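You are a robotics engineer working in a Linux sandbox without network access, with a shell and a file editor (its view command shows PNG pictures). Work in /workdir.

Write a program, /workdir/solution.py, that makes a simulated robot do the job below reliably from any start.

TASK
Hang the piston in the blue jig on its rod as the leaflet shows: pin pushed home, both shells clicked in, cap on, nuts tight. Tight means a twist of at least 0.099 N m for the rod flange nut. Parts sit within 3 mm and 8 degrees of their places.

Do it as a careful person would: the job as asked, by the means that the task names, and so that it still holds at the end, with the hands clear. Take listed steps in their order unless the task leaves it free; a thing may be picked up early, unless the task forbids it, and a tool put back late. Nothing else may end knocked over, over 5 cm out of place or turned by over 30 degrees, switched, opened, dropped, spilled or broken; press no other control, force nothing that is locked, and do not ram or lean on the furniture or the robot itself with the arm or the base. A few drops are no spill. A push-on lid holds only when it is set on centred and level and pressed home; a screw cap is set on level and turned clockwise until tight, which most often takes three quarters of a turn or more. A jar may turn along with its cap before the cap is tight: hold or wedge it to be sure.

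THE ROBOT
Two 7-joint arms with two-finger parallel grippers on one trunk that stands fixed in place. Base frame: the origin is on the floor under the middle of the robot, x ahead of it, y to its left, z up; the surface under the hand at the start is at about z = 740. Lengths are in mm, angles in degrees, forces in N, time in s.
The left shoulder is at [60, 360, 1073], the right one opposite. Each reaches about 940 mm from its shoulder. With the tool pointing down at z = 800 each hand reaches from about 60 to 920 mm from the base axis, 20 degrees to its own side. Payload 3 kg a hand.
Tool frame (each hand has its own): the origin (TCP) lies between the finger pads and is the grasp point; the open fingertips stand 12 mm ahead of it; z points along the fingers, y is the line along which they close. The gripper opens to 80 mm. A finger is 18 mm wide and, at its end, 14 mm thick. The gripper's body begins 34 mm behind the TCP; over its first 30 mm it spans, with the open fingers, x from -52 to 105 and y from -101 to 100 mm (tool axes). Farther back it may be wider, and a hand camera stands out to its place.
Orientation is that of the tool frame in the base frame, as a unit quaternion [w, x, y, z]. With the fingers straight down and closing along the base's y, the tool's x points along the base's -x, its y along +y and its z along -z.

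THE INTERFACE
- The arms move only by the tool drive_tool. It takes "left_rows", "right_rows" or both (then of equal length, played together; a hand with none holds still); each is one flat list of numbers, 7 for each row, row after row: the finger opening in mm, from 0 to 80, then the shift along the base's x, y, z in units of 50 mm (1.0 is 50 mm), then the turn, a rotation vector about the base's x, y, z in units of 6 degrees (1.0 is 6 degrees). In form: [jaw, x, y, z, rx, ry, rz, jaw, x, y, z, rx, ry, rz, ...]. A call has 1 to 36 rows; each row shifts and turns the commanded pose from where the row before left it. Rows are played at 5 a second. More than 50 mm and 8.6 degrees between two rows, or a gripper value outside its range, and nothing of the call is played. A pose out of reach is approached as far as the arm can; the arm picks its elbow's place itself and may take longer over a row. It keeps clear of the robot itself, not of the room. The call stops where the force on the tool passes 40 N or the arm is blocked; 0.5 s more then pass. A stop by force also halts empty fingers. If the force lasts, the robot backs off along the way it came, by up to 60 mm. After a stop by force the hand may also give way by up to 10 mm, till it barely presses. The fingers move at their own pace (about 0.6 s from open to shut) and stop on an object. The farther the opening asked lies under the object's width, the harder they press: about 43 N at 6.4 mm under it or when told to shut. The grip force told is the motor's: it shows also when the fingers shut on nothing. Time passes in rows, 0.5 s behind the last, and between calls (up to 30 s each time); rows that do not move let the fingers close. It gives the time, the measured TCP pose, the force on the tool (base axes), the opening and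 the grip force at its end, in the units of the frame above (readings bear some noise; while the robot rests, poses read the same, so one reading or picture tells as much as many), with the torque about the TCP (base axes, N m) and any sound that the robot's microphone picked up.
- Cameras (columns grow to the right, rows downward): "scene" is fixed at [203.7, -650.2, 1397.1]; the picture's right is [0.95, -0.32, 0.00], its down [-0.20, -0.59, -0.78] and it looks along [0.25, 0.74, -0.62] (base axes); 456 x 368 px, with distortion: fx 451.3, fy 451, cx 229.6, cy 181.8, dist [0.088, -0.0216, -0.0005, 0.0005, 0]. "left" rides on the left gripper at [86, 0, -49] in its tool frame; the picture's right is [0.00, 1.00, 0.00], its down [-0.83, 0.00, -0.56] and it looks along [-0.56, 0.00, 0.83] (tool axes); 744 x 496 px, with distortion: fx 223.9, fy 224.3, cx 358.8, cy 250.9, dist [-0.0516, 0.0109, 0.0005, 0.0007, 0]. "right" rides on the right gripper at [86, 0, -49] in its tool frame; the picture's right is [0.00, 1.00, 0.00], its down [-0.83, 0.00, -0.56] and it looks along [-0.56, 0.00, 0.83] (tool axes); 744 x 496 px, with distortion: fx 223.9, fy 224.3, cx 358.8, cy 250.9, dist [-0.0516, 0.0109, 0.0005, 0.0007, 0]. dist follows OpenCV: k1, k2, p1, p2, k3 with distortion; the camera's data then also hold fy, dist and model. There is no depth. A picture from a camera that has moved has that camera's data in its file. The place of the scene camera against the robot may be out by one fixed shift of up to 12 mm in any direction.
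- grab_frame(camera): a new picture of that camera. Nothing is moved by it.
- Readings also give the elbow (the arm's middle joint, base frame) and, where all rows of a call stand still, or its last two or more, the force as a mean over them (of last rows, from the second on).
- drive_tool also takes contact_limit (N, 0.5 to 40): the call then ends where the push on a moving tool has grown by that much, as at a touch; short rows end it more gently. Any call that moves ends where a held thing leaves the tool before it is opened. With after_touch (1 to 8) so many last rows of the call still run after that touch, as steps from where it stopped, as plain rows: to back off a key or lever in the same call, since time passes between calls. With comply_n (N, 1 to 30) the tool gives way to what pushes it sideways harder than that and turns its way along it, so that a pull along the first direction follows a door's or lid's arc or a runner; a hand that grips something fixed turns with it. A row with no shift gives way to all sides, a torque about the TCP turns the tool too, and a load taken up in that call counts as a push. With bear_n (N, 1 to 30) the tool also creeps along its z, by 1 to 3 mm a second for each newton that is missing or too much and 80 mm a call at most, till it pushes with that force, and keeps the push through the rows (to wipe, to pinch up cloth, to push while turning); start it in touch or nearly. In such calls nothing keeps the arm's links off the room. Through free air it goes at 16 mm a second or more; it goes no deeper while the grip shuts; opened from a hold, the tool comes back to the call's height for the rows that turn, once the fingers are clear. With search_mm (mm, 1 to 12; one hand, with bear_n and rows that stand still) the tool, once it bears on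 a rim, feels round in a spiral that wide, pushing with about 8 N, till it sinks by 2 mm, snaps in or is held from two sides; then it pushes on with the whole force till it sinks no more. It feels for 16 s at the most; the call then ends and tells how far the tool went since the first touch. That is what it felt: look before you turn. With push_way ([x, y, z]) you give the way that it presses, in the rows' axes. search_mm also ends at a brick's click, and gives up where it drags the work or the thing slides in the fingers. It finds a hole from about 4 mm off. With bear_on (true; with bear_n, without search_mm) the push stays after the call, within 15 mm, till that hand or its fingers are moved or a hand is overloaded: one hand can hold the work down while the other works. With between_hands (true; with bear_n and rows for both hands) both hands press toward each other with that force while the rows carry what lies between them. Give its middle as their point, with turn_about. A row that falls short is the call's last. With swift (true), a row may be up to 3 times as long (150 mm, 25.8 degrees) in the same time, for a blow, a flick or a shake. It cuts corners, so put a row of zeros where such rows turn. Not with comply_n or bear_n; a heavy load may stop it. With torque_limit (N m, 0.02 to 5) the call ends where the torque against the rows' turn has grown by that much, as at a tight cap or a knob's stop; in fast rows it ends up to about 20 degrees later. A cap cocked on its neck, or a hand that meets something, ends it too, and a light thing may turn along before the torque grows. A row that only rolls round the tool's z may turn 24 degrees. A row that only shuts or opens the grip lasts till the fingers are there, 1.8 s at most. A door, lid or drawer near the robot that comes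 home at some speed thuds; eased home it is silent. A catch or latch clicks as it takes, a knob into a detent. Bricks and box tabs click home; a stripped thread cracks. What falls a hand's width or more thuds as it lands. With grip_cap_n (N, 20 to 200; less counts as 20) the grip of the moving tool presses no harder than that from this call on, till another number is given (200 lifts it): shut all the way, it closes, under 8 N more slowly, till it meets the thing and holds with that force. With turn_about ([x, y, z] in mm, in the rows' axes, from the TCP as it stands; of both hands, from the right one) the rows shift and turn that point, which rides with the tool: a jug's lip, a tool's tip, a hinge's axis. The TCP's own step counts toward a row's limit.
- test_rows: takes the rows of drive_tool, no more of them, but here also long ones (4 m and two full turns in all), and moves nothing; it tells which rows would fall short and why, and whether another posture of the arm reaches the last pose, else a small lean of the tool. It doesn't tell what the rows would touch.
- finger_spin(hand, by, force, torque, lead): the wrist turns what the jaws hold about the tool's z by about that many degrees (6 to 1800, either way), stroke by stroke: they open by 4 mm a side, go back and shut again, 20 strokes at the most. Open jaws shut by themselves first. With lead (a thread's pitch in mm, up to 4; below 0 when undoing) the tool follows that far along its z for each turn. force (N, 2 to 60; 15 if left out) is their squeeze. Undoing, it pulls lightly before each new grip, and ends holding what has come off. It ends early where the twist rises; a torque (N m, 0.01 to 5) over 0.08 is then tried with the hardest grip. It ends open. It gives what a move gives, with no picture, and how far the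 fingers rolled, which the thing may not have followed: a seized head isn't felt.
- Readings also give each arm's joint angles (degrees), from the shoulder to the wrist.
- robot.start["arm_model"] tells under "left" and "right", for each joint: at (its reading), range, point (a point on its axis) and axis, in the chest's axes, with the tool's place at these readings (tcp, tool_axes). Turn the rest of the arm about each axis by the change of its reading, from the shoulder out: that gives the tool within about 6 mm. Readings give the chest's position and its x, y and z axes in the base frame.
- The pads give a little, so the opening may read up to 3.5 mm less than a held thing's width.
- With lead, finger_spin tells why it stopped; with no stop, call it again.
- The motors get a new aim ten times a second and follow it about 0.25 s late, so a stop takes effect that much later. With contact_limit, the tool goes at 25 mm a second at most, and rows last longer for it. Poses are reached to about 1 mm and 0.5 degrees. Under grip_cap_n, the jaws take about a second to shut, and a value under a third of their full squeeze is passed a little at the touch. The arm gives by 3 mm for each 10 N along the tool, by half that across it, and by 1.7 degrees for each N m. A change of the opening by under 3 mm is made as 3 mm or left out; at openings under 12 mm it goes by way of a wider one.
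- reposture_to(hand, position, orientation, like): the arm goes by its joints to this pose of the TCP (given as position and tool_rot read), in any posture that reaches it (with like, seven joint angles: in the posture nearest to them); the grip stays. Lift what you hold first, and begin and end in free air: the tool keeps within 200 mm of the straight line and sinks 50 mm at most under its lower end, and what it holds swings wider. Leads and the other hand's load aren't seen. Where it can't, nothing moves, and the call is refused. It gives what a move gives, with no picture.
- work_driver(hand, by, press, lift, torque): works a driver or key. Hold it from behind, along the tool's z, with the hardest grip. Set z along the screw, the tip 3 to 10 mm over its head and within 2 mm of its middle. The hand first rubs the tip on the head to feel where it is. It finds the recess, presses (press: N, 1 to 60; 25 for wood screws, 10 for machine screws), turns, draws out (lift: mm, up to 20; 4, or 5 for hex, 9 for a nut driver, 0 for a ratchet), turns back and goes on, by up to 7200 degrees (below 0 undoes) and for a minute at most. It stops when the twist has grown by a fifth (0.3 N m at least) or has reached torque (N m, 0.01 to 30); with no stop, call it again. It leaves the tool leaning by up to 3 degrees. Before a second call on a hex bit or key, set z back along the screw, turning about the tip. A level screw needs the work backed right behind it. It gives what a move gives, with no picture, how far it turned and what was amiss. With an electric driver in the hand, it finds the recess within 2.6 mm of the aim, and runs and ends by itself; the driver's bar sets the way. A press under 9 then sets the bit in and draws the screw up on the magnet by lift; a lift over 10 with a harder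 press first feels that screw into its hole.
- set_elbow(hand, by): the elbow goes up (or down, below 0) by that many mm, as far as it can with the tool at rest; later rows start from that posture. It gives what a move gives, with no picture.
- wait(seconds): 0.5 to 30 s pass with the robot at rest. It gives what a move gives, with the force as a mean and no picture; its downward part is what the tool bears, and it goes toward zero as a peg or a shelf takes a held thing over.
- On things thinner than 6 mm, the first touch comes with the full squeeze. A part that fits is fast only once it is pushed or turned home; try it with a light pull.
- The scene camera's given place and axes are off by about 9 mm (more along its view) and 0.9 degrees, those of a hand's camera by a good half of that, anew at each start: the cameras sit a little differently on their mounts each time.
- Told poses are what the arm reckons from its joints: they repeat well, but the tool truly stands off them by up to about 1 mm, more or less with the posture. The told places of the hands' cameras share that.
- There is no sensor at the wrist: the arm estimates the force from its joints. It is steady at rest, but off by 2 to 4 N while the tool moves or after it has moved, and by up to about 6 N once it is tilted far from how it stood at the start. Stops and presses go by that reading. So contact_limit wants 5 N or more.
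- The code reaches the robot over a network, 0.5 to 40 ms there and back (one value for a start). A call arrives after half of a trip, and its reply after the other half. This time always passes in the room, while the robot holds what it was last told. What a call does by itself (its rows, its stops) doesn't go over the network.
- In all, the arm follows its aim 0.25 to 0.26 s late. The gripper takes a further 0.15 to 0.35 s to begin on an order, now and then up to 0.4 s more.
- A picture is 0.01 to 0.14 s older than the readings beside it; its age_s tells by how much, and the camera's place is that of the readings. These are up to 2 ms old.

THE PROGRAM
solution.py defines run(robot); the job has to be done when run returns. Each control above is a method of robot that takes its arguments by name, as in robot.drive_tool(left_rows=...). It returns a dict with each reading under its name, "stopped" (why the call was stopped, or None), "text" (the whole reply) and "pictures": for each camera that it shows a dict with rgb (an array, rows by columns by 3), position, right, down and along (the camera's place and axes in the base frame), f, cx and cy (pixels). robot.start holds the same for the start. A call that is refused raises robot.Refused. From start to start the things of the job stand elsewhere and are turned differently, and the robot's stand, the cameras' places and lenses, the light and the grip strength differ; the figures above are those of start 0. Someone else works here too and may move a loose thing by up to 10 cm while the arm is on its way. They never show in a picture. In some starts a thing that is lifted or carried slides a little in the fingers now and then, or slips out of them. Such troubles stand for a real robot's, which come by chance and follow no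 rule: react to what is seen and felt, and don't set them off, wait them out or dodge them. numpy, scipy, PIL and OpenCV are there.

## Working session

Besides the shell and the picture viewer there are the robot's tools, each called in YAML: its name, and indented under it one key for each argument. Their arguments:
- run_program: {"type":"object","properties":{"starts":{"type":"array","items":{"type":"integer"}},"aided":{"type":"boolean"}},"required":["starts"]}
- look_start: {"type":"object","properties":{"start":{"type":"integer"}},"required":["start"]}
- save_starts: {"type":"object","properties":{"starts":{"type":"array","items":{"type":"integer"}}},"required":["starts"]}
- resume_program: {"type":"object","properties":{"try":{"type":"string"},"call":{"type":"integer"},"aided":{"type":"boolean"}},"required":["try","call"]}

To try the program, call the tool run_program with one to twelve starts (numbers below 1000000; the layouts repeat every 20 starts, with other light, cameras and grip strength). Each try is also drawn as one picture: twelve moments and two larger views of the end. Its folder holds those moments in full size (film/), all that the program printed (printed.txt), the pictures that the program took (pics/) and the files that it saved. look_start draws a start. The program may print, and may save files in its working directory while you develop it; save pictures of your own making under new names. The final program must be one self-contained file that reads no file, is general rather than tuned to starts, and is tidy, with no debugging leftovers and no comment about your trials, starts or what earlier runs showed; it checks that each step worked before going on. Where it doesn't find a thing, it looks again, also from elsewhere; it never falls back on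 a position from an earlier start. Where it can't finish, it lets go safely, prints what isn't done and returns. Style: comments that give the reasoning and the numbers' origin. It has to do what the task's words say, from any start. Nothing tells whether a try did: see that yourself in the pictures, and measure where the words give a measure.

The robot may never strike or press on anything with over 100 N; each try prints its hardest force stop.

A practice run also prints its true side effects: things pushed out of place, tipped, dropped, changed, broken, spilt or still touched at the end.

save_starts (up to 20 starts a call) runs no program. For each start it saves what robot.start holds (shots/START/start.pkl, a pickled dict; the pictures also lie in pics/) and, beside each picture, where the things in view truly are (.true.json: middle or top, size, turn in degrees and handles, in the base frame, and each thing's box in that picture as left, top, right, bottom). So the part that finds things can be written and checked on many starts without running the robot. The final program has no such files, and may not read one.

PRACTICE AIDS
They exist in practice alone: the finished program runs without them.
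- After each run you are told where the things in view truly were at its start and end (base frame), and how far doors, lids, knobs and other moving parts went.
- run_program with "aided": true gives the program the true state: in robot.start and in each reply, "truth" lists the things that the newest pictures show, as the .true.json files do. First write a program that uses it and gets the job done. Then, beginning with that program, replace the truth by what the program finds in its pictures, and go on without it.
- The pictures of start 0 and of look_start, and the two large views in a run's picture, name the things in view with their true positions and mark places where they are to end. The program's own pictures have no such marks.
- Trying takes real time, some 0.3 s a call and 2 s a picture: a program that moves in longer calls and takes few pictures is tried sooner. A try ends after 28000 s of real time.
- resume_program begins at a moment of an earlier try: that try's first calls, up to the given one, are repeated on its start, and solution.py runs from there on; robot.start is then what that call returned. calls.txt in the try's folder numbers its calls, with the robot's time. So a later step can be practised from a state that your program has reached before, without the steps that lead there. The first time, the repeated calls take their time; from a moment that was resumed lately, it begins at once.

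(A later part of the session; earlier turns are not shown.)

run_program:
  starts: [74,75,76,77,78,79,80,84]
  aided: true

```text
start 74: the program ran to its end; ended at 2720 s after 1610 calls; force stops 0; side effects: none; picture: runs/042_start74/film.png
truly, at the start (base frame, mm): short connecting rod middle [501.0, 200.0, 751.0], turned -154.0 degrees; short wrist pin middle [433.0, -150.0, 757.0], turned -81.0 degrees; rod cap middle [585.0, 95.0, 754.0], turned 100.0 degrees; copper bearing shell middle [352.0, -26.0, 749.0], turned 176.0 degrees; silver bearing shell middle [595.0, -18.0, 749.0], turned -6.0 degrees; rod flange nut middle [568.0, -124.0, 746.0], turned -69.0 degrees; rod flange nut middle [500.0, -73.0, 746.0], turned -171.0 degrees; shell board middle [440.0, -189.0, 751.0], turned -171.0 degrees; scrap tray middle [530.0, -430.0, 755.0], turned -90.0 degrees; new piston middle [500.0, 0.0, 779.0], turned -180.0 degrees; leaflet middle [763.0, 74.0, 873.0], turned -92.0 degrees
truly, at the end (base frame, mm): short connecting rod middle [500.0, 0.0, 851.0], turned 0.0 degrees; short wrist pin middle [501.0, 0.0, 783.0], turned -90.0 degrees; rod cap middle [501.0, 0.0, 909.0], turned -180.0 degrees; copper bearing shell middle [500.0, 0.0, 884.0], turned -180.0 degrees; rod flange nut middle [568.0, -124.0, 746.0], turned -69.0 degrees; rod flange nut middle [521.0, -86.0, 747.0], turned -119.0 degrees; pump cover middle [350.0, -695.0, 755.0], turned -90.0 degrees; hex key middle [350.0, -835.0, 788.0], turned -90.0 degrees; wear plate middle [350.0, -545.0, 743.0], turned -90.0 degrees; cover screw middle [462.0, -760.0, 766.0], turned -90.0 degrees; key block middle [350.0, -835.0, 760.0], turned -90.0 degrees;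 new gear middle [515.0, -767.0, 783.0], turned -90.0 degrees; cover screw middle [462.0, -830.0, 766.0], turned -90.0 degrees; gear block middle [490.0, -795.0, 755.0], turned -90.0 degrees; new gear middle [515.0, -823.0, 783.0], turned -90.0 degrees; rusty gear middle [601.0, -760.0, 757.0], turned -90.0 degrees
Setback: the copper shell slipped out of the fingers
Setback: the silver shell slipped out of the fingers
Setback: the silver shell slipped out of the fingers
Setback: the cap slipped out of the fingers
Setback: the first nut is no longer where it was seen
Setback: the first nut was not found
Setback: the first nut was not found
Setback: the first nut is no longer where it was seen
Setback: the first nut was not found
Setback: the first nut was not found
Setback: the first nut is no longer where it was seen
Setback: the first nut was not found
Setback: the first nut is no longer where it was seen
Setback: the first nut was not found
Setback: the first nut is no longer where it was seen
Setback: the first nut was not found
Not done: tighten the first nut; turn the piston square again; tighten the second nut; turn the piston square again
calls 1610 views 327 time 2720 cpu 950

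start 75: the program ran to its end; ended at 1092 s after 524 calls; force stops 0; side effects: none; picture: runs/042_start75/film.png
truly, at the start (base frame, mm): short connecting rod middle [748.0, 244.0, 751.0], turned 163.0 degrees; short wrist pin middle [769.0, -90.0, 757.0], turned -84.0 degrees; rod cap middle [532.0, 226.0, 754.0], turned -26.0 degrees; copper bearing shell middle [615.0, -110.0, 749.0], turned 105.0 degrees; silver bearing shell middle [511.0, -67.0, 749.0], turned -18.0 degrees; rod flange nut middle [639.0, 132.0, 746.0], turned 151.0 degrees; rod flange nut middle [620.0, -252.0, 746.0], turned 60.0 degrees; shell board middle [774.0, -130.0, 751.0], turned -174.0 degrees; scrap tray middle [730.0, -380.0, 755.0], turned -90.0 degrees; new piston middle [700.0, 50.0, 779.0], turned -180.0 degrees; wear plate middle [550.0, -495.0, 743.0], turned -90.0 degrees
truly, at the end (base frame, mm): short connecting rod middle [700.0, 50.0, 851.0], turned 0.0 degrees; short wrist pin middle [699.0, 50.0, 783.0], turned 89.0 degrees; rod cap middle [700.0, 50.0, 909.0], turned 0.0 degrees; copper bearing shell middle [700.0, 50.0, 884.0], turned -180.0 degrees; rod flange nut middle [700.0, 20.0, 929.0], turned 143.0 degrees; rod flange nut middle [699.0, 80.0, 929.0], turned -156.0 degrees; hex key middle [550.0, -785.0, 788.0], turned -90.0 degrees; pump cover middle [550.0, -645.0, 755.0], turned -90.0 degrees; key block middle [550.0, -785.0, 760.0], turned -90.0 degrees; wear plate middle [550.0, -495.0, 743.0], turned -90.0 degrees; cover screw middle [662.0, -710.0, 766.0], turned -90.0 degrees; cover screw middle [662.0, -780.0, 766.0], turned -90.0 degrees
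Setback: the pin slipped out of the fingers
Setback: the copper shell slipped out of the fingers
Done: pin home, both shells clicked in, cap on, both nuts tight.
calls 524 views 85 time 1092 cpu 230

start 76: the program ran to its end; ended at 1121 s after 537 calls; force stops 0; side effects: none; picture: runs/042_start76/film.png
truly, at the start (base frame, mm): short connecting rod middle [408.0, 92.0, 751.0], turned -170.0 degrees; short wrist pin middle [525.0, -227.0, 757.0], turned -103.0 degrees; rod cap middle [586.0, -24.0, 754.0], turned -10.0 degrees; copper bearing shell middle [355.0, -158.0, 749.0], turned -141.0 degrees; silver bearing shell middle [356.0, -5.0, 749.0], turned 133.0 degrees; rod flange nut middle [281.0, -220.0, 746.0], turned -15.0 degrees; rod flange nut middle [382.0, -95.0, 746.0], turned -172.0 degrees; shell board middle [516.0, -266.0, 751.0], turned 167.0 degrees; new piston middle [500.0, -100.0, 779.0], turned -180.0 degrees; scrap tray middle [530.0, -530.0, 755.0], turned -90.0 degrees; leaflet middle [777.0, -94.0, 873.0], turned -75.0 degrees
truly, at the end (base frame, mm): short connecting rod middle [500.0, -100.0, 851.0], turned -180.0 degrees; short wrist pin middle [499.0, -100.0, 783.0], turned 88.0 degrees; rod cap middle [499.0, -100.0, 909.0], turned -180.0 degrees; copper bearing shell middle [500.0, -100.0, 884.0], turned -180.0 degrees; silver bearing shell middle [499.0, -100.0, 906.0], turned -180.0 degrees; rod flange nut middle [500.0, -130.0, 929.0], turned 82.0 degrees; rod flange nut middle [500.0, -70.0, 929.0], turned 140.0 degrees; wear plate middle [350.0, -645.0, 743.0], turned -90.0 degrees; pump cover middle [350.0, -795.0, 755.0], turned -90.0 degrees; hex key middle [350.0, -935.0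, 788.0], turned -90.0 degrees; cover screw middle [462.0, -860.0, 766.0], turned -90.0 degrees; scrap tray middle [530.0, -530.0, 755.0], turned -90.0 degrees; key block middle [350.0, -935.0, 760.0], turned -90.0 degrees; new gear middle [515.0, -867.0, 783.0], turned -90.0 degrees; gear block middle [490.0, -895.0, 755.0], turned -90.0 degrees; cover screw middle [462.0, -930.0, 766.0], turned -90.0 degrees
Setback: the fingers missed the silver shell
Done: pin home, both shells clicked in, cap on, both nuts tight.
calls 537 views 89 time 1121 cpu 265

start 77: the program ran to its end; ended at 2227 s after 1137 calls; force stops 0; side effects: none; picture: runs/042_start77/film.png
truly, at the start (base frame, mm): short connecting rod middle [538.0, 194.0, 751.0], turned -176.0 degrees; short wrist pin middle [745.0, -99.0, 757.0], turned -122.0 degrees; rod cap middle [744.0, 191.0, 754.0], turned 156.0 degrees; copper bearing shell middle [769.0, 3.0, 749.0], turned -23.0 degrees; silver bearing shell middle [592.0, -75.0, 749.0], turned -18.0 degrees; rod flange nut middle [470.0, 39.0, 746.0], turned 28.0 degrees; rod flange nut middle [616.0, 125.0, 746.0], turned 76.0 degrees; new piston middle [650.0, 50.0, 779.0], turned -180.0 degrees; shell board middle [724.0, -133.0, 751.0], turned 148.0 degrees; scrap tray middle [680.0, -380.0, 755.0], turned -90.0 degrees; leaflet middle [912.0, 52.0, 873.0], turned -90.0 degrees
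truly, at the end (base frame, mm): short connecting rod middle [650.0, 51.0, 851.0], turned 0.0 degrees; short wrist pin middle [650.0, 50.0, 783.0], turned -90.0 degrees; rod cap middle [649.0, 51.0, 909.0], turned 0.0 degrees; copper bearing shell middle [650.0, 51.0, 884.0], turned 0.0 degrees; silver bearing shell middle [649.0, 51.0, 906.0], turned -179.0 degrees; rod flange nut middle [650.0, 82.0, 928.0], turned 141.0 degrees; rod flange nut middle [650.0, 22.0, 929.0], turned 21.0 degrees; hex key middle [500.0, -785.0, 788.0], turned -90.0 degrees; pump cover middle [500.0, -645.0, 755.0], turned -90.0 degrees; key block middle [500.0, -785.0, 760.0], turned -90.0 degrees; wear plate middle [500.0, -495.0, 743.0], turned -90.0 degrees; cover screw middle [612.0, -710.0, 766.0], turned -90.0 degrees; cover screw middle [612.0, -780.0, 766.0], turned -90.0 degrees; gear block middle [640.0, -745.0, 755.0], turned -90.0 degrees; new gear middle [665.0, -717.0, 783.0], turned -90.0 degrees; new gear middle [665.0, -773.0, 783.0], turned -90.0 degrees
Setback: the rod slipped out of the fingers
Setback: the rod slipped out of the fingers
Setback: the rod hangs askew in the fingers
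Setback: the copper shell is no longer where it was seen
Setback: the copper shell slipped out of the fingers
Setback: the fingers missed the copper shell
Setback: the fingers missed the copper shell
Setback: the copper shell slipped out of the fingers
Setback: the silver shell slipped out of the fingers
Setback: the cap slipped out of the fingers
Setback: the cap slipped out of the fingers
Setback: the cap slipped out of the fingers
Setback: the cap slipped out of the fingers
Setback: the cap slipped out of the fingers
Setback: the pictures of the first nut disagree
Setback: the first nut was not found
Done: pin home, both shells clicked in, cap on, both nuts tight.
calls 1137 views 221 time 2227 cpu 675

start 78: the program ran to its end; ended at 2110 s after 1019 calls; force stops 0; side effects: none; picture: runs/042_start78/film.png
truly, at the start (base frame, mm): short connecting rod middle [583.0, 198.0, 751.0], turned -167.0 degrees; short wrist pin middle [703.0, -117.0, 757.0], turned -92.0 degrees; rod cap middle [748.0, 237.0, 754.0], turned 24.0 degrees; copper bearing shell middle [530.0, 58.0, 749.0], turned 98.0 degrees; silver bearing shell middle [760.0, 127.0, 749.0], turned 101.0 degrees; rod flange nut middle [546.0, 3.0, 746.0], turned 82.0 degrees; rod flange nut middle [532.0, -42.0, 746.0], turned 2.0 degrees; shell board middle [701.0, -157.0, 751.0], turned 178.0 degrees; new piston middle [650.0, 50.0, 779.0], turned -180.0 degrees; scrap tray middle [680.0, -380.0, 755.0], turned -90.0 degrees; leaflet middle [916.0, 8.0, 873.0], turned -94.0 degrees
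truly, at the end (base frame, mm): short connecting rod middle [650.0, 50.0, 851.0], turned 180.0 degrees; short wrist pin middle [650.0, 50.0, 783.0], turned -92.0 degrees; rod cap middle [650.0, 50.0, 909.0], turned 180.0 degrees; copper bearing shell middle [650.0, 50.0, 884.0], turned 0.0 degrees; silver bearing shell middle [650.0, 50.0, 906.0], turned 179.0 degrees; rod flange nut middle [650.0, 80.0, 929.0], turned 83.0 degrees; rod flange nut middle [649.0, 20.0, 929.0], turned -100.0 degrees; hex key middle [500.0, -785.0, 788.0], turned -90.0 degrees; pump cover middle [500.0, -645.0, 755.0], turned -90.0 degrees; key block middle [500.0, -785.0, 760.0], turned -90.0 degrees; wear plate middle [500.0, -495.0, 743.0], turned -90.0 degrees; cover screw middle [612.0, -710.0, 766.0], turned -90.0 degrees; cover screw middle [612.0, -780.0, 766.0], turned -90.0 degrees; gear block middle [640.0, -745.0, 755.0], turned -90.0 degrees; new gear middle [665.0, -717.0, 783.0], turned -90.0 degrees; new gear middle [665.0, -773.0, 783.0], turned -90.0 degrees
Setback: the rod slipped out of the fingers
Setback: the silver shell slipped out of the fingers
Setback: the first nut is no longer where it was seen
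Done: pin home, both shells clicked in, cap on, both nuts tight.
calls 1019 views 222 time 2110 cpu 745

start 79: the program ran to its end; ended at 1026 s after 467 calls; force stops 0; side effects: none; picture: runs/042_start79/film.png
truly, at the start (base frame, mm): short connecting rod middle [529.0, 67.0, 751.0], turned -178.0 degrees; short wrist pin middle [709.0, -165.0, 757.0], turned -114.0 degrees; rod cap middle [705.0, 146.0, 754.0], turned -143.0 degrees; copper bearing shell middle [656.0, -373.0, 749.0], turned -134.0 degrees; silver bearing shell middle [473.0, -191.0, 749.0], turned -154.0 degrees; rod flange nut middle [621.0, 196.0, 746.0], turned 51.0 degrees; rod flange nut middle [578.0, -58.0, 746.0], turned 122.0 degrees; shell board middle [693.0, -201.0, 751.0], turned 156.0 degrees; new piston middle [650.0, -50.0, 779.0], turned -180.0 degrees; scrap tray middle [680.0, -480.0, 755.0], turned -90.0 degrees; wear plate middle [500.0, -595.0, 743.0], turned -90.0 degrees
truly, at the end (base frame, mm): short connecting rod middle [650.0, -50.0, 851.0], turned 0.0 degrees; short wrist pin middle [649.0, -50.0, 783.0], turned 91.0 degrees; rod cap middle [649.0, -50.0, 909.0], turned 0.0 degrees; copper bearing shell middle [650.0, -50.0, 884.0], turned 0.0 degrees; silver bearing shell middle [649.0, -50.0, 906.0], turned -180.0 degrees; rod flange nut middle [650.0, -80.0, 929.0], turned 143.0 degrees; rod flange nut middle [649.0, -20.0, 929.0], turned -99.0 degrees; pump cover middle [500.0, -745.0, 755.0], turned -90.0 degrees; wear plate middle [500.0, -595.0, 743.0], turned -90.0 degrees; hex key middle [500.0, -885.0, 788.0], turned -90.0 degrees; key block middle [500.0, -885.0, 760.0], turned -90.0 degrees; cover screw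 middle [612.0, -810.0, 766.0], turned -90.0 degrees; cover screw middle [612.0, -880.0, 766.0], turned -90.0 degrees; new gear middle [665.0, -817.0, 783.0], turned -90.0 degrees
Done: pin home, both shells clicked in, cap on, both nuts tight.
calls 467 views 74 time 1026 cpu 247

start 80: the program ran to its end; ended at 1292 s after 619 calls; force stops 0; side effects: none; picture: runs/042_start80/film.png
truly, at the start (base frame, mm): short connecting rod middle [406.0, 174.0, 751.0], turned -149.0 degrees; short wrist pin middle [614.0, -113.0, 757.0], turned -96.0 degrees; rod cap middle [593.0, 78.0, 754.0], turned -42.0 degrees; copper bearing shell middle [570.0, -300.0, 749.0], turned 143.0 degrees; silver bearing shell middle [342.0, 44.0, 749.0], turned 119.0 degrees; rod flange nut middle [326.0, -141.0, 746.0], turned -169.0 degrees; rod flange nut middle [453.0, -159.0, 746.0], turned -152.0 degrees; shell board middle [610.0, -153.0, 751.0], turned 174.0 degrees; leaflet middle [798.0, 22.0, 873.0], turned -82.0 degrees; new piston middle [500.0, 0.0, 779.0], turned -180.0 degrees; scrap tray middle [530.0, -430.0, 755.0], turned -90.0 degrees
truly, at the end (base frame, mm): short connecting rod middle [500.0, 0.0, 851.0], turned -180.0 degrees; rod cap middle [500.0, 1.0, 909.0], turned -180.0 degrees; copper bearing shell middle [500.0, 0.0, 883.0], turned 0.0 degrees; rod flange nut middle [500.0, -30.0, 929.0], turned -98.0 degrees; rod flange nut middle [500.0, 30.0, 929.0], turned -159.0 degrees; pump cover middle [350.0, -695.0, 755.0], turned -90.0 degrees; hex key middle [350.0, -835.0, 788.0], turned -90.0 degrees; wear plate middle [350.0, -545.0, 743.0], turned -90.0 degrees; cover screw middle [462.0, -760.0, 766.0], turned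 -90.0 degrees; key block middle [350.0, -835.0, 760.0], turned -90.0 degrees; new gear middle [515.0, -767.0, 783.0], turned -90.0 degrees; cover screw middle [462.0, -830.0, 766.0], turned -90.0 degrees; gear block middle [490.0, -795.0, 755.0], turned -90.0 degrees; new gear middle [515.0, -823.0, 783.0], turned -90.0 degrees; rusty gear middle [601.0, -760.0, 757.0], turned -90.0 degrees; scrap tray middle [530.0, -430.0, 755.0], turned -90.0 degrees
Setback: the rod would not go in
Setback: the silver shell slipped out of the fingers
Setback: the cap slipped out of the fingers
Done: pin home, both shells clicked in, cap on, both nuts tight.
calls 619 views 93 time 1292 cpu 335

start 84: the program ran to its end; ended at 984 s after 440 calls; force stops 0; side effects: none; picture: runs/042_start84/film.png
truly, at the start (base frame, mm): short connecting rod middle [735.0, 182.0, 751.0], turned 177.0 degrees; short wrist pin middle [797.0, -171.0, 757.0], turned -80.0 degrees; rod cap middle [599.0, 55.0, 754.0], turned 35.0 degrees; copper bearing shell middle [794.0, -93.0, 749.0], turned -74.0 degrees; silver bearing shell middle [613.0, -184.0, 749.0], turned 157.0 degrees; rod flange nut middle [719.0, -115.0, 746.0], turned -93.0 degrees; rod flange nut middle [606.0, -129.0, 746.0], turned 69.0 degrees; shell board middle [804.0, -211.0, 751.0], turned -170.0 degrees; scrap tray middle [780.0, -430.0, 755.0], turned -90.0 degrees; new piston middle [750.0, 0.0, 779.0], turned -180.0 degrees; wear plate middle [600.0, -545.0, 743.0], turned -90.0 degrees
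truly, at the end (base frame, mm): short connecting rod middle [750.0, 0.0, 851.0], turned 0.0 degrees; short wrist pin middle [750.0, 0.0, 783.0], turned -89.0 degrees; rod cap middle [750.0, 0.0, 909.0], turned -180.0 degrees; copper bearing shell middle [750.0, 0.0, 884.0], turned 1.0 degrees; silver bearing shell middle [750.0, 0.0, 906.0], turned -179.0 degrees; rod flange nut middle [750.0, -30.0, 929.0], turned -98.0 degrees; rod flange nut middle [749.0, 30.0, 929.0], turned 21.0 degrees; pump cover middle [600.0, -695.0, 755.0], turned -90.0 degrees; hex key middle [600.0, -835.0, 788.0], turned -90.0 degrees; wear plate middle [600.0, -545.0, 743.0], turned -90.0 degrees; key block middle [600.0, -835.0, 760.0], turned -90.0 degrees
Done: pin home, both shells clicked in, cap on, both nuts tight.
calls 440 views 69 time 984 cpu 225
```

```bash
cd /workdir; ls runs | tail -12; grep -nE "locate|PRINT|PICK|===" runs/042_start74/log.txt | cut -c1-220 | tail -90
```

```text
041_start71
041_start72
041_start73
041_start86
042_start74
042_start75
042_start76
042_start77
042_start78
042_start79
042_start80
042_start84
657:=== fit_cap
667:  locate cap half (25, 25): [587.2, 96.8, 754.0] up [-0.0, 0.0, -1.0] score 0.55  TRUE-est [-0.2, 0.2, -0.0] tilt 0 yaw 100.0 (cpu 2s)
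668: PICK cap left grip 37 open 36 cost 30.4 [617.6, 102.3, 760.8] tilt 12 yaw 10
693:  locate cap half (25, 25): [529.9, 211.7, 754.0] up [0.0, -0.0, -1.0] score 0.59  TRUE-est [0.1, -0.7, -0.0] tilt 0 yaw 60.0 (cpu 4s)
694: PICK cap left grip 0 open 36 cost 19.9 [555.9, 196.7, 761.0] tilt 0 yaw 150
715:PRINT Setback: the cap slipped out of the fingers
717:=== fit_cap
730: locate cap half (150, 150): [474.4, 164.2, 751.0] up [-1.0, 0.0, 0.0] score 0.63  TRUE-est [-0.4, -0.2, -0.0] tilt 90 yaw -96.0 (cpu 4s)
738:  locate cap half (25, 25): [473.8, 164.2, 751.0] up [-1.0, -0.0, 0.0] score 0.69  TRUE-est [0.2, -0.2, -0.0] tilt 90 yaw -96.0 (cpu 2s)
739: PICK cap left grip 45 open 42 cost 20.3 [512.0, 172.8, 756.7] tilt 45 yaw 13
770:  locate cap half (25, 25): [511.0, 209.7, 778.5] up [0.0, 1.0, -0.0] score 0.66  TRUE-est [0.0, 0.3, 0.5] tilt 90 yaw -20.0 (cpu 2s)
771: PICK cap left grip 9 open 36 cost 9.8 [513.4, 216.3, 808.5] tilt 90 yaw -166
796:=== fit_nut
815:  locate first nut half (25, 25): NONE TRUE-est [176.0, -224.0, 1.0] tilt 90 yaw -119.0 (cpu 4s)
816:  locate first nut half (130, 130): NONE TRUE-est [176.0, -224.0, 1.0] tilt 90 yaw -119.0 (cpu 5s)
817:PRINT Setback: the first nut is no longer where it was seen
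818:=== fit_nut
840: locate first nut half (150, 150): NONE TRUE-est [176.0, -224.0, -3.0] tilt 90 yaw -119.0 (cpu 12s)
873: locate first nut half (260, 360): NONE TRUE-est [40.5, -36.6, 7.0] tilt 90 yaw -119.0 (cpu 15s)
887: locate first nut half (60, 60): NONE TRUE-est [-0.0, 1.4, 1.0] tilt 90 yaw -119.0 (cpu 4s)
888:PRINT Setback: the first nut was not found
889:=== fit_nut
911: locate first nut half (150, 150): NONE TRUE-est [176.0, -224.0, -3.0] tilt 90 yaw -119.0 (cpu 6s)
945: locate first nut half (260, 360): NONE TRUE-est [40.5, -36.6, 7.0] tilt 90 yaw -119.0 (cpu 17s)
958: locate first nut half (60, 60): NONE TRUE-est [-0.8, 0.7, 0.2] tilt 90 yaw -119.0 (cpu 5s)
980: locate first nut half (60, 60): NONE TRUE-est [175.8, -224.4, 1.0] tilt 90 yaw -119.0 (cpu 3s)
981:PRINT Setback: the first nut was not found
982:=== fit_nut
1012: locate first nut half (150, 150): NONE TRUE-est [176.0, -224.0, -3.0] tilt 90 yaw -119.0 (cpu 8s)
1045: locate first nut half (260, 360): NONE TRUE-est [40.5, -36.6, 7.0] tilt 90 yaw -119.0 (cpu 15s)
1066: locate first nut half (60, 60): [344.9, 138.3, 746.0] up [-0.0, 0.0, 1.0] score 0.35  TRUE-est [176.1, -224.3, 1.0] tilt 90 yaw -119.0 (cpu 5s)
1091: locate first nut half (60, 60): NONE TRUE-est [-0.4, 0.6, 1.0] tilt 90 yaw -119.0 (cpu 3s)
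1104:  locate first nut half (25, 25): NONE TRUE-est [176.1, -224.3, 1.0] tilt 90 yaw -119.0 (cpu 3s)
1105:  locate first nut half (130, 130): NONE TRUE-est [176.1, -224.3, 1.0] tilt 90 yaw -119.0 (cpu 4s)
1106:PRINT Setback: the first nut is no longer where it was seen
1107:=== fit_nut
1128: locate first nut half (150, 150): NONE TRUE-est [176.1, -224.3, -3.0] tilt 90 yaw -119.0 (cpu 12s)
1161: locate first nut half (260, 360): NONE TRUE-est [40.5, -36.6, 7.0] tilt 90 yaw -119.0 (cpu 16s)
1174: locate first nut half (60, 60): NONE TRUE-est [-0.8, 0.4, 0.2] tilt 90 yaw -119.0 (cpu 7s)
1175:PRINT Setback: the first nut was not found
1176:=== fit_nut
1198: locate first nut half (150, 150): NONE TRUE-est [176.1, -224.3, -3.0] tilt 90 yaw -119.0 (cpu 7s)
1231: locate first nut half (260, 360): NONE TRUE-est [40.5, -36.6, 7.0] tilt 90 yaw -119.0 (cpu 13s)
1252: locate first nut half (60, 60): NONE TRUE-est [175.4, -224.2, 1.0] tilt 90 yaw -119.0 (cpu 3s)
1277: locate first nut half (60, 60): NONE TRUE-est [-1.0, 0.5, 0.0] tilt 90 yaw -119.0 (cpu 4s)
1278:PRINT Setback: the first nut was not found
1279:=== fit_nut
1301: locate first nut half (150, 150): NONE TRUE-est [176.1, -224.3, -3.0] tilt 90 yaw -119.0 (cpu 6s)
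1334: locate first nut half (260, 360): NONE TRUE-est [40.5, -36.6, 7.0] tilt 90 yaw -119.0 (cpu 17s)
1355: locate first nut half (60, 60): [345.0, 138.9, 746.0] up [0.0, 0.0, 1.0] score 0.34  TRUE-est [176.0, -224.9, 1.0] tilt 90 yaw -119.0 (cpu 4s)
1380: locate first nut half (60, 60): NONE TRUE-est [-0.7, -0.6, 1.0] tilt 90 yaw -119.0 (cpu 3s)
1394:  locate first nut half (25, 25): NONE TRUE-est [176.0, -224.9, 1.0] tilt 90 yaw -119.0 (cpu 4s)
1395:  locate first nut half (130, 130): NONE TRUE-est [176.0, -224.9, 1.0] tilt 90 yaw -119.0 (cpu 6s)
1396:PRINT Setback: the first nut is no longer where it was seen
1397:=== fit_nut
1418: locate first nut half (150, 150): NONE TRUE-est [176.0, -224.9, -3.0] tilt 90 yaw -119.0 (cpu 7s)
1451: locate first nut half (260, 360): NONE TRUE-est [40.5, -36.6, 7.0] tilt 90 yaw -119.0 (cpu 17s)
1465: locate first nut half (60, 60): NONE TRUE-est [-0.6, -0.5, 1.0] tilt 90 yaw -119.0 (cpu 4s)
1466:PRINT Setback: the first nut was not found
1467:=== fit_nut
1489: locate first nut half (150, 150): NONE TRUE-est [176.0, -224.9, -3.0] tilt 90 yaw -119.0 (cpu 6s)
1522: locate first nut half (260, 360): NONE TRUE-est [40.5, -36.6, 7.0] tilt 90 yaw -119.0 (cpu 13s)
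1535: locate first nut half (60, 60): NONE TRUE-est [-0.8, -0.6, 1.0] tilt 90 yaw -119.0 (cpu 5s)
1557: locate first nut half (60, 60): [344.9, 138.0, 746.0] up [0.0, 0.0, 1.0] score 0.35  TRUE-est [176.1, -224.0, 1.0] tilt 90 yaw -119.0 (cpu 5s)
1576:  locate first nut half (25, 25): NONE TRUE-est [176.1, -224.0, 1.0] tilt 90 yaw -119.0 (cpu 3s)
1577:  locate first nut half (130, 130): NONE TRUE-est [176.1, -224.0, 1.0] tilt 90 yaw -119.0 (cpu 5s)
1578:PRINT Setback: the first nut is no longer where it was seen
1579:=== fit_nut
1601: locate first nut half (150, 150): NONE TRUE-est [176.1, -224.0, -3.0] tilt 90 yaw -119.0 (cpu 11s)
1634: locate first nut half (260, 360): NONE TRUE-est [40.5, -36.6, 7.0] tilt 90 yaw -119.0 (cpu 16s)
1648: locate first nut half (60, 60): NONE TRUE-est [-0.2, 1.0, 1.0] tilt 90 yaw -119.0 (cpu 5s)
1669: locate first nut half (60, 60): NONE TRUE-est [120.1, -203.5, 1.0] tilt 90 yaw -119.0 (cpu 4s)
1670:PRINT Setback: the first nut was not found
1671:=== fit_nut
1701: locate first nut half (150, 150): [344.4, 138.0, 746.0] up [-0.0, 0.0, 1.0] score 0.33  TRUE-est [176.6, -224.0, 1.0] tilt 90 yaw -119.0 (cpu 6s)
1734: locate first nut half (260, 360): NONE TRUE-est [40.5, -36.6, 7.0] tilt 90 yaw -119.0 (cpu 11s)
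1755: locate first nut half (60, 60): [345.2, 138.0, 746.0] up [0.0, -0.0, 1.0] score 0.35  TRUE-est [175.8, -224.0, 1.0] tilt 90 yaw -119.0 (cpu 4s)
1780: locate first nut half (60, 60): NONE TRUE-est [-0.7, -0.7, 1.0] tilt 90 yaw -119.0 (cpu 4s)
1794:  locate first nut half (25, 25): NONE TRUE-est [175.8, -224.0, 1.0] tilt 90 yaw -119.0 (cpu 4s)
1795:  locate first nut half (130, 130): NONE TRUE-est [175.8, -224.0, 1.0] tilt 90 yaw -119.0 (cpu 9s)
1796:PRINT Setback: the first nut is no longer where it was seen
1797:=== fit_nut
1818: locate first nut half (150, 150): NONE TRUE-est [175.8, -224.0, -3.0] tilt 90 yaw -119.0 (cpu 7s)
1851: locate first nut half (260, 360): NONE TRUE-est [40.5, -36.6, 7.0] tilt 90 yaw -119.0 (cpu 11s)
1864: locate first nut half (60, 60): NONE TRUE-est [-0.7, -0.6, 1.0] tilt 90 yaw -119.0 (cpu 5s)
1885: locate first nut half (60, 60): NONE TRUE-est [120.5, -203.5, 1.0] tilt 90 yaw -119.0 (cpu 4s)
1886:PRINT Setback: the first nut was not found
1887:=== stand_back
1892:PRINT Not done: tighten the first nut; turn the piston square again; tighten the second nut; turn the piston square again
1893:PRINT calls 1610 views 327 time 2720 cpu 950
```

```bash
cd /workdir; wc -l src/*.py; cat src/f_scene.py
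```

```text
   265 src/a_geom.py
   115 src/b_models.py
   164 src/c_kin.py
   403 src/d_vision.py
   159 src/e_kinds.py
   247 src/f_scene.py
   122 src/g_arm.py
   593 src/h_hands.py
   428 src/i_job.py
  2496 total


# ---------------------------------------------------------------------------------------------
# What is known of the bench
# ---------------------------------------------------------------------------------------------

TOLD_BENCH = 740.0      # the height that the robot's description gives
OVER_ALL = 270.0        # nothing on the bench is taller than the leaflet
BENCH_CORNER = -245, 305        # its front left corner, from the jig
PLACE_WIDTH = 760.0     # from its left edge to the things of the next work place
DOUBTFUL, SURE = 0.33, 0.45     # scores: true fits seldom lie under the one, false over the other
PLAIN = 0.62            # and fits that are askew stay under this
STANDING = (4, 4, 0.01, 0.01, 0.01, 10)     # how far a fit may move a fixture


class Setback(Exception):
    """Something went wrong in a way from which the step can be tried again."""


class Part:
    def __init__(self, name, kind, copper=None):
        self.name, self.kind, self.solid, self.copper = name, kind, kind.solid, copper
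        self.body = None    # where it lies, or how it is held; None while it is lost
        self.last = None    # the point where it was lost
        self.hunches = []       # what looked most like it at the last search, the best first
        self.hemmed_in = []     # points where it could not be gripped
        self.seat = self.route = None   # where it is to go and how, once it is its turn

    @property
    def middle(self):
        return apply(self.body.T, self.solid.middle)

    @property
    def lost_over_seat(self):
        """Then it may have fallen into its place, or part of the way."""
        return (self.body is None and self.last is not None and self.seat is not None and any(
            norm((self.last - apply(body.T, self.solid.middle))[:2]) < 20
            for body in self.seat.landings(self)))

    def lying(self, T, prior):
        level = rz(np.degrees(np.arctan2(T[1, 0], T[0, 0])))
        return Body(self.solid, T, prior, level, self.solid.middle)

    def looks_like(self, body, views, screens):
        """What edges do not tell: the shells' colours, and which way up a nut stands."""
        if self.kind is NUT_KIND and abs(body.T[2, 2]) > 0.9:
            eyes = [view.camera[:3, 3] - body.T[:3, 3] for view in views]
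            shares = [six_sidedness(body, view, screens) for view, eye in zip(views, eyes)
                      if norm(eye) < 260 and angle(eye, (0, 0, 1)) < 25]
            shares = [share for share in shares if share is not None]
            on_head = max(shares) < 0.22 if shares else self.body and self.body.T[2, 2] < -0.9
            return bool(on_head) == (body.T[2, 2] < 0)
        return self.copper is None or self.copper == (warmth(body, views, screens) > 0.16)

    def lose(self, tool=np.eye(4)):
        self.last, self.body = apply(tool, self.middle), None


class Scene:
    """The things that stay where they are (the growing assembly too), and the loose parts."""

    def __init__(self, parts):
        self.floor = TOLD_BENCH + OVER_ALL      # till the jig is found
        self.fixed, self.loose = {}, list(parts)
        self.decoys = deque(maxlen=3)   # what lately passed for a part from afar, but not from near

    def bodies(self, *without):
        known = [*self.fixed.values(), *(part.body for part in self.loose)]
        return [b for b in known if b and b not in without]

    def room(self, *without):
        return Room(self.floor, [b for b in self.bodies(*without) if not b.held])

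    def disbelieve(self, part):
        self.decoys.append(part.body)
        part.lose()

    def beside_jig(self, dx, dy, dz=0.0):
        return self.fixed["jig"].T[:3, 3] + (dx, dy, dz)

    def to_edge(self, points):
        """How far from the bench's front and left edge."""
        return ((points - self.beside_jig(*BENCH_CORNER))[..., :2] * (1, -1)).min(-1)

    def own_share(self, centre, half):
        """The middle and half sizes of a patch, cut to this work place, off the bench's edges."""
        x, y, _ = self.beside_jig(*BENCH_CORNER) + (12, -12, 0)
        ends = np.clip(centre[:2] + np.outer((-1, 1), half), (x, y - PLACE_WIDTH), (np.inf, y))
        return np.r_[ends.mean(0), self.floor], (ends[1] - ends[0]) / 2

    def ground(self, points):
        """The height of the bench under these points, or of the board or the jig's plate."""
        heights = np.full(len(points), self.floor)
        for body, prism in ((b, p) for b in self.fixed.values() for p in b.solid.prisms if p.floor):
            heights[prism.contains(apply(inv(body.T), points)[:, :2])] = self.floor + prism.hi
        return heights

    def risk(self, points):
        """The rough chance of losing a part that falls on this way: it bounces half its height."""
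        share = np.maximum(self.to_edge(points), 0) / (points[:, 2] - self.floor)
        return np.exp(-3 * share ** 2).mean() / 2

    def find_jig(self, view):
        """Look for the jig, roughly, in one picture from high up."""
        centre = 600, view.camera[1, 3], TOLD_BENCH
        search = Search(JIG, [view], [view.uncovered([])], centre, (330, 330), 3.0)
        strength, T = search.places(np.eye(4), range(-20, 21, 4), points=150)[0]
        if strength < 0.18:     # other things on the bench reach 0.17 at most
            return False
        self.floor = TOLD_BENCH
        # Till it is seen, the leaflet is taken to stand as near behind the jig as it can.
        self.fixed = {"jig": Body(JIG, T), "piston": Body(PISTON, T @ shift(0, 0, BORE_HEIGHT)),
                      "leaflet": Body(LEAFLET, shift(125, 0, 0) @ pose(T[:3, 3])),
                      "neighbour": Body(NEIGHBOUR, pose(T[:3, 3]))}
        return True

    def calibrate(self, views):
        """Fit the jig, the piston and the cameras' mounts together.

        The finger pads fix each camera's shift, and the jig seen from all sides its turn.
        """
        mounts = list({id(view.mount): view.mount for view in views}.values())
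        pads = Body(pad_solid(views[0].opening), np.eye(4), held=True)
        jig = Body(JIG, self.fixed["jig"].T, (10, 10, 2, 0.01, 0.01, 3))
        fit([jig, pads], views, (6, 4, 3, 2), [self.fixed["piston"]], mounts)
        # The pictures give the height to about 1 mm; a told height that agrees is the better one.
        if abs(jig.T[2, 3] - TOLD_BENCH) < 3:
            jig.T[2, 3] = TOLD_BENCH
        jig = Body(JIG, jig.T, (3, 3, 0.01, 0.01, 0.01, 1))
        piston = Body(PISTON, jig.T @ shift(0, 0, BORE_HEIGHT), (0.5, 0.5, 0.3, 0.01, 0.01, 1.5))
        fit([jig, piston, pads], views, (3, 2, 1.5), mounts=mounts)
        self.floor = jig.T[2, 3]
        self.fixed.update(jig=jig, piston=piston)
        return min(jig.score, piston.score) > DOUBTFUL

    def find_fixtures(self, views):
        """Find the leaflet, the tray and the pin's board, which the hands have to keep off."""
        for name, solid, centre, half, cell, yaws in (
                ("leaflet", LEAFLET, (180, 0), (150, 200), 4.0, range(-30, 31, 2)),
                ("tray", TRAY, (-20, -100), (260, 440), 3.0, range(0, 180, 4)),
                ("board", BOARD, (-20, -50), (260, 360), 2.5, range(0, 360, 3))):
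            screens = self.bodies(self.fixed.get(name))
            masks = [view.uncovered(screens) for view in views]
            search = Search(solid, views, masks, self.beside_jig(*centre), half, cell)
            found = [(strength, fit([Body(solid, T, STANDING)], views, (5, 3, 2), screens))
                     for strength, T in search.places(np.eye(4), yaws, points=150)]
            best = max(found, key=lambda f: f[0] + f[1].score / 2)[1]
            if best.score > DOUBTFUL:
                self.fixed[name] = best

    def take_stock(self, views):
        """Look in pictures of the whole work place for the fixtures, and for each lost part."""
        self.find_fixtures(views)
        for part in self.loose:
            if part.body is None:
                self.locate(part, views, self.beside_jig(-20, -50), (260, 360))

    def expected(self, part):
        """Where the part is likely to be, each pose with a bonus over what a search finds."""
        guesses = []
        if part.body:
            # In shadow a part may show too few edges for a fit, so a sure one is not given up soon.
            flat, sure = part.body.prior[2] < LEANING[2], part.body.score > SURE
            guesses.append((part.body.again(), (0.04 if flat else -0.06) + 0.08 * sure))
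        elif part.lost_over_seat:
            guesses += [(body, 0.04) for body in part.seat.landings(part)]
        if part.kind is PIN_KIND and "board" in self.fixed:
            # The pin mirrors what is round it, so its edges mislead; its rails are more exact.
            board = self.fixed["board"].T
            guesses += [(Body(PIN, board @ shift(x, 0, 0) @ PIN_ON_BOARD, (4, *[0.01] * 5), board),
                         0.15) for x in range(-15, 16, 5)]
        return guesses

    def locate(self, part, views, centre, half):
        """Find the part within half (x, y) of the centre. Returns the find's merit, or 0."""
        if not views:
            return 0.0
        kind, screens = part.kind, [*self.bodies(part.body), *self.decoys]
        masks = [view.uncovered(screens) for view in views]
        patch = self.own_share(centre, half)

        def search(cell, rests, lifts, count, ground=None):
            grid = Search(part.solid, views, masks, *patch, cell, ground)
            # From one turn to the next the part's far end moves by two cells.
            yaws = np.arange(0, 180, np.degrees(2 * cell / part.solid.radius))
            # Most parts look much the same when turned by half, so both ways get their chance.
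            strengths, guesses = zip(*[
                (strength + bonus / 2, (part.lying(T, prior), bonus))
                for (rest, prior, bonus), way in product(rests, (0, 180))
                for strength, T in grid.places(rest, yaws + way, 3, lifts)])
            middles = np.array([apply(body.T, part.solid.middle) for body, _ in guesses])
            # When the whole work place is searched, one false place must not take up all tries.
            handicap = 0.025 * (max(half) > 200)
            return [guesses[k] for k in varied(np.array(strengths), middles, count, handicap)]

        def touches(body):
            return room.tree.query(apply(body.T, part.solid.skin))[0].min() < 6

        def possible(body):
            skin = apply(body.T, part.solid.skin)
            return (skin[:, 2] < self.ground(skin) - 4).mean() < 0.07

        def judge(guesses):
            for body, bonus in guesses:
                # Searched guesses could borrow the edges of other things.
                settle(body, views, screens, masks if bonus < 0.04 else None)
                if bonus < 0.1 and not (possible(body)
                                        and weakest_side(body, views, screens) > 0.15 * body.score):
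                    continue
                if body.score + bonus / 2 <= DOUBTFUL:
                    faint.append(body)
                elif part.looks_like(body, views, screens):
                    # A freer fit always scores better, so leaning needs a cause and a true tilt.
                    idle = body.prior[2] == LEANING[2] and not (
                        touches(body) and kind.off_level(body.T) > 2.5)
                    found.append((body.score + bonus - 0.12 * idle, body))
            found.sort(key=lambda f: -f[0])

        found, faint, room = [], [], self.room(part.body)
        near = [(body, bonus) for body, bonus in self.expected(part)
                if (np.abs(apply(body.T, part.solid.middle) - centre)[:2] < half).all()]
        # The first way of lying is the usual one, unless the part has been lost.
        level = [(rest.T, rest.prior, -0.04 * (k > 0 and part.last is None))
                 for k, rest in enumerate(kind.rests)]
        guesses = near + search(kind.cell, level, [0], 8, self.ground)
        judge(guesses)
        if not found or found[0][0] < (PLAIN if touches(found[0][1]) else SURE):
            # It may lean on something. Such fits often catch on wrong edges, and are shaken free.
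            leaning = [(T, LEANING, -0.08) for T in [rest.T for rest in kind.rests] + kind.tilts]
            guesses = ([(part.lying(body.T, LEANING), -0.08) for body, _ in guesses[:3]]
                       + search(kind.cell + 1, leaning, range(6), 12))
            judge(guesses)
            best = sorted((body for body, _ in guesses if possible(body)), key=lambda b: -b.score)
            judge([(refit(body, views, screens, TUMBLES, masks, 4), -0.08) for body in best[:3]
                   if 0.25 < body.score < PLAIN and touches(body)])
        part.hunches = [body for _, body in found] + sorted(faint, key=lambda body: -body.score)
        if not found:
            return 0.0
        merit, body = found[0]
        start = apply(body.home, part.solid.skin)[:, 2].min()
        if body.prior[5] >= FLAT[5]:
            body = refit(body, views, screens, NUDGES, masks)
        # The pictures' heights are good to 1 mm; what the part lies on is known better.
        lowest = apply(body.T, part.solid.skin)[:, 2].min()
        body.T[2, 3] += max(self.floor, start if body.prior[2] < 1 else lowest) - lowest
        part.body = body
        return merit
```

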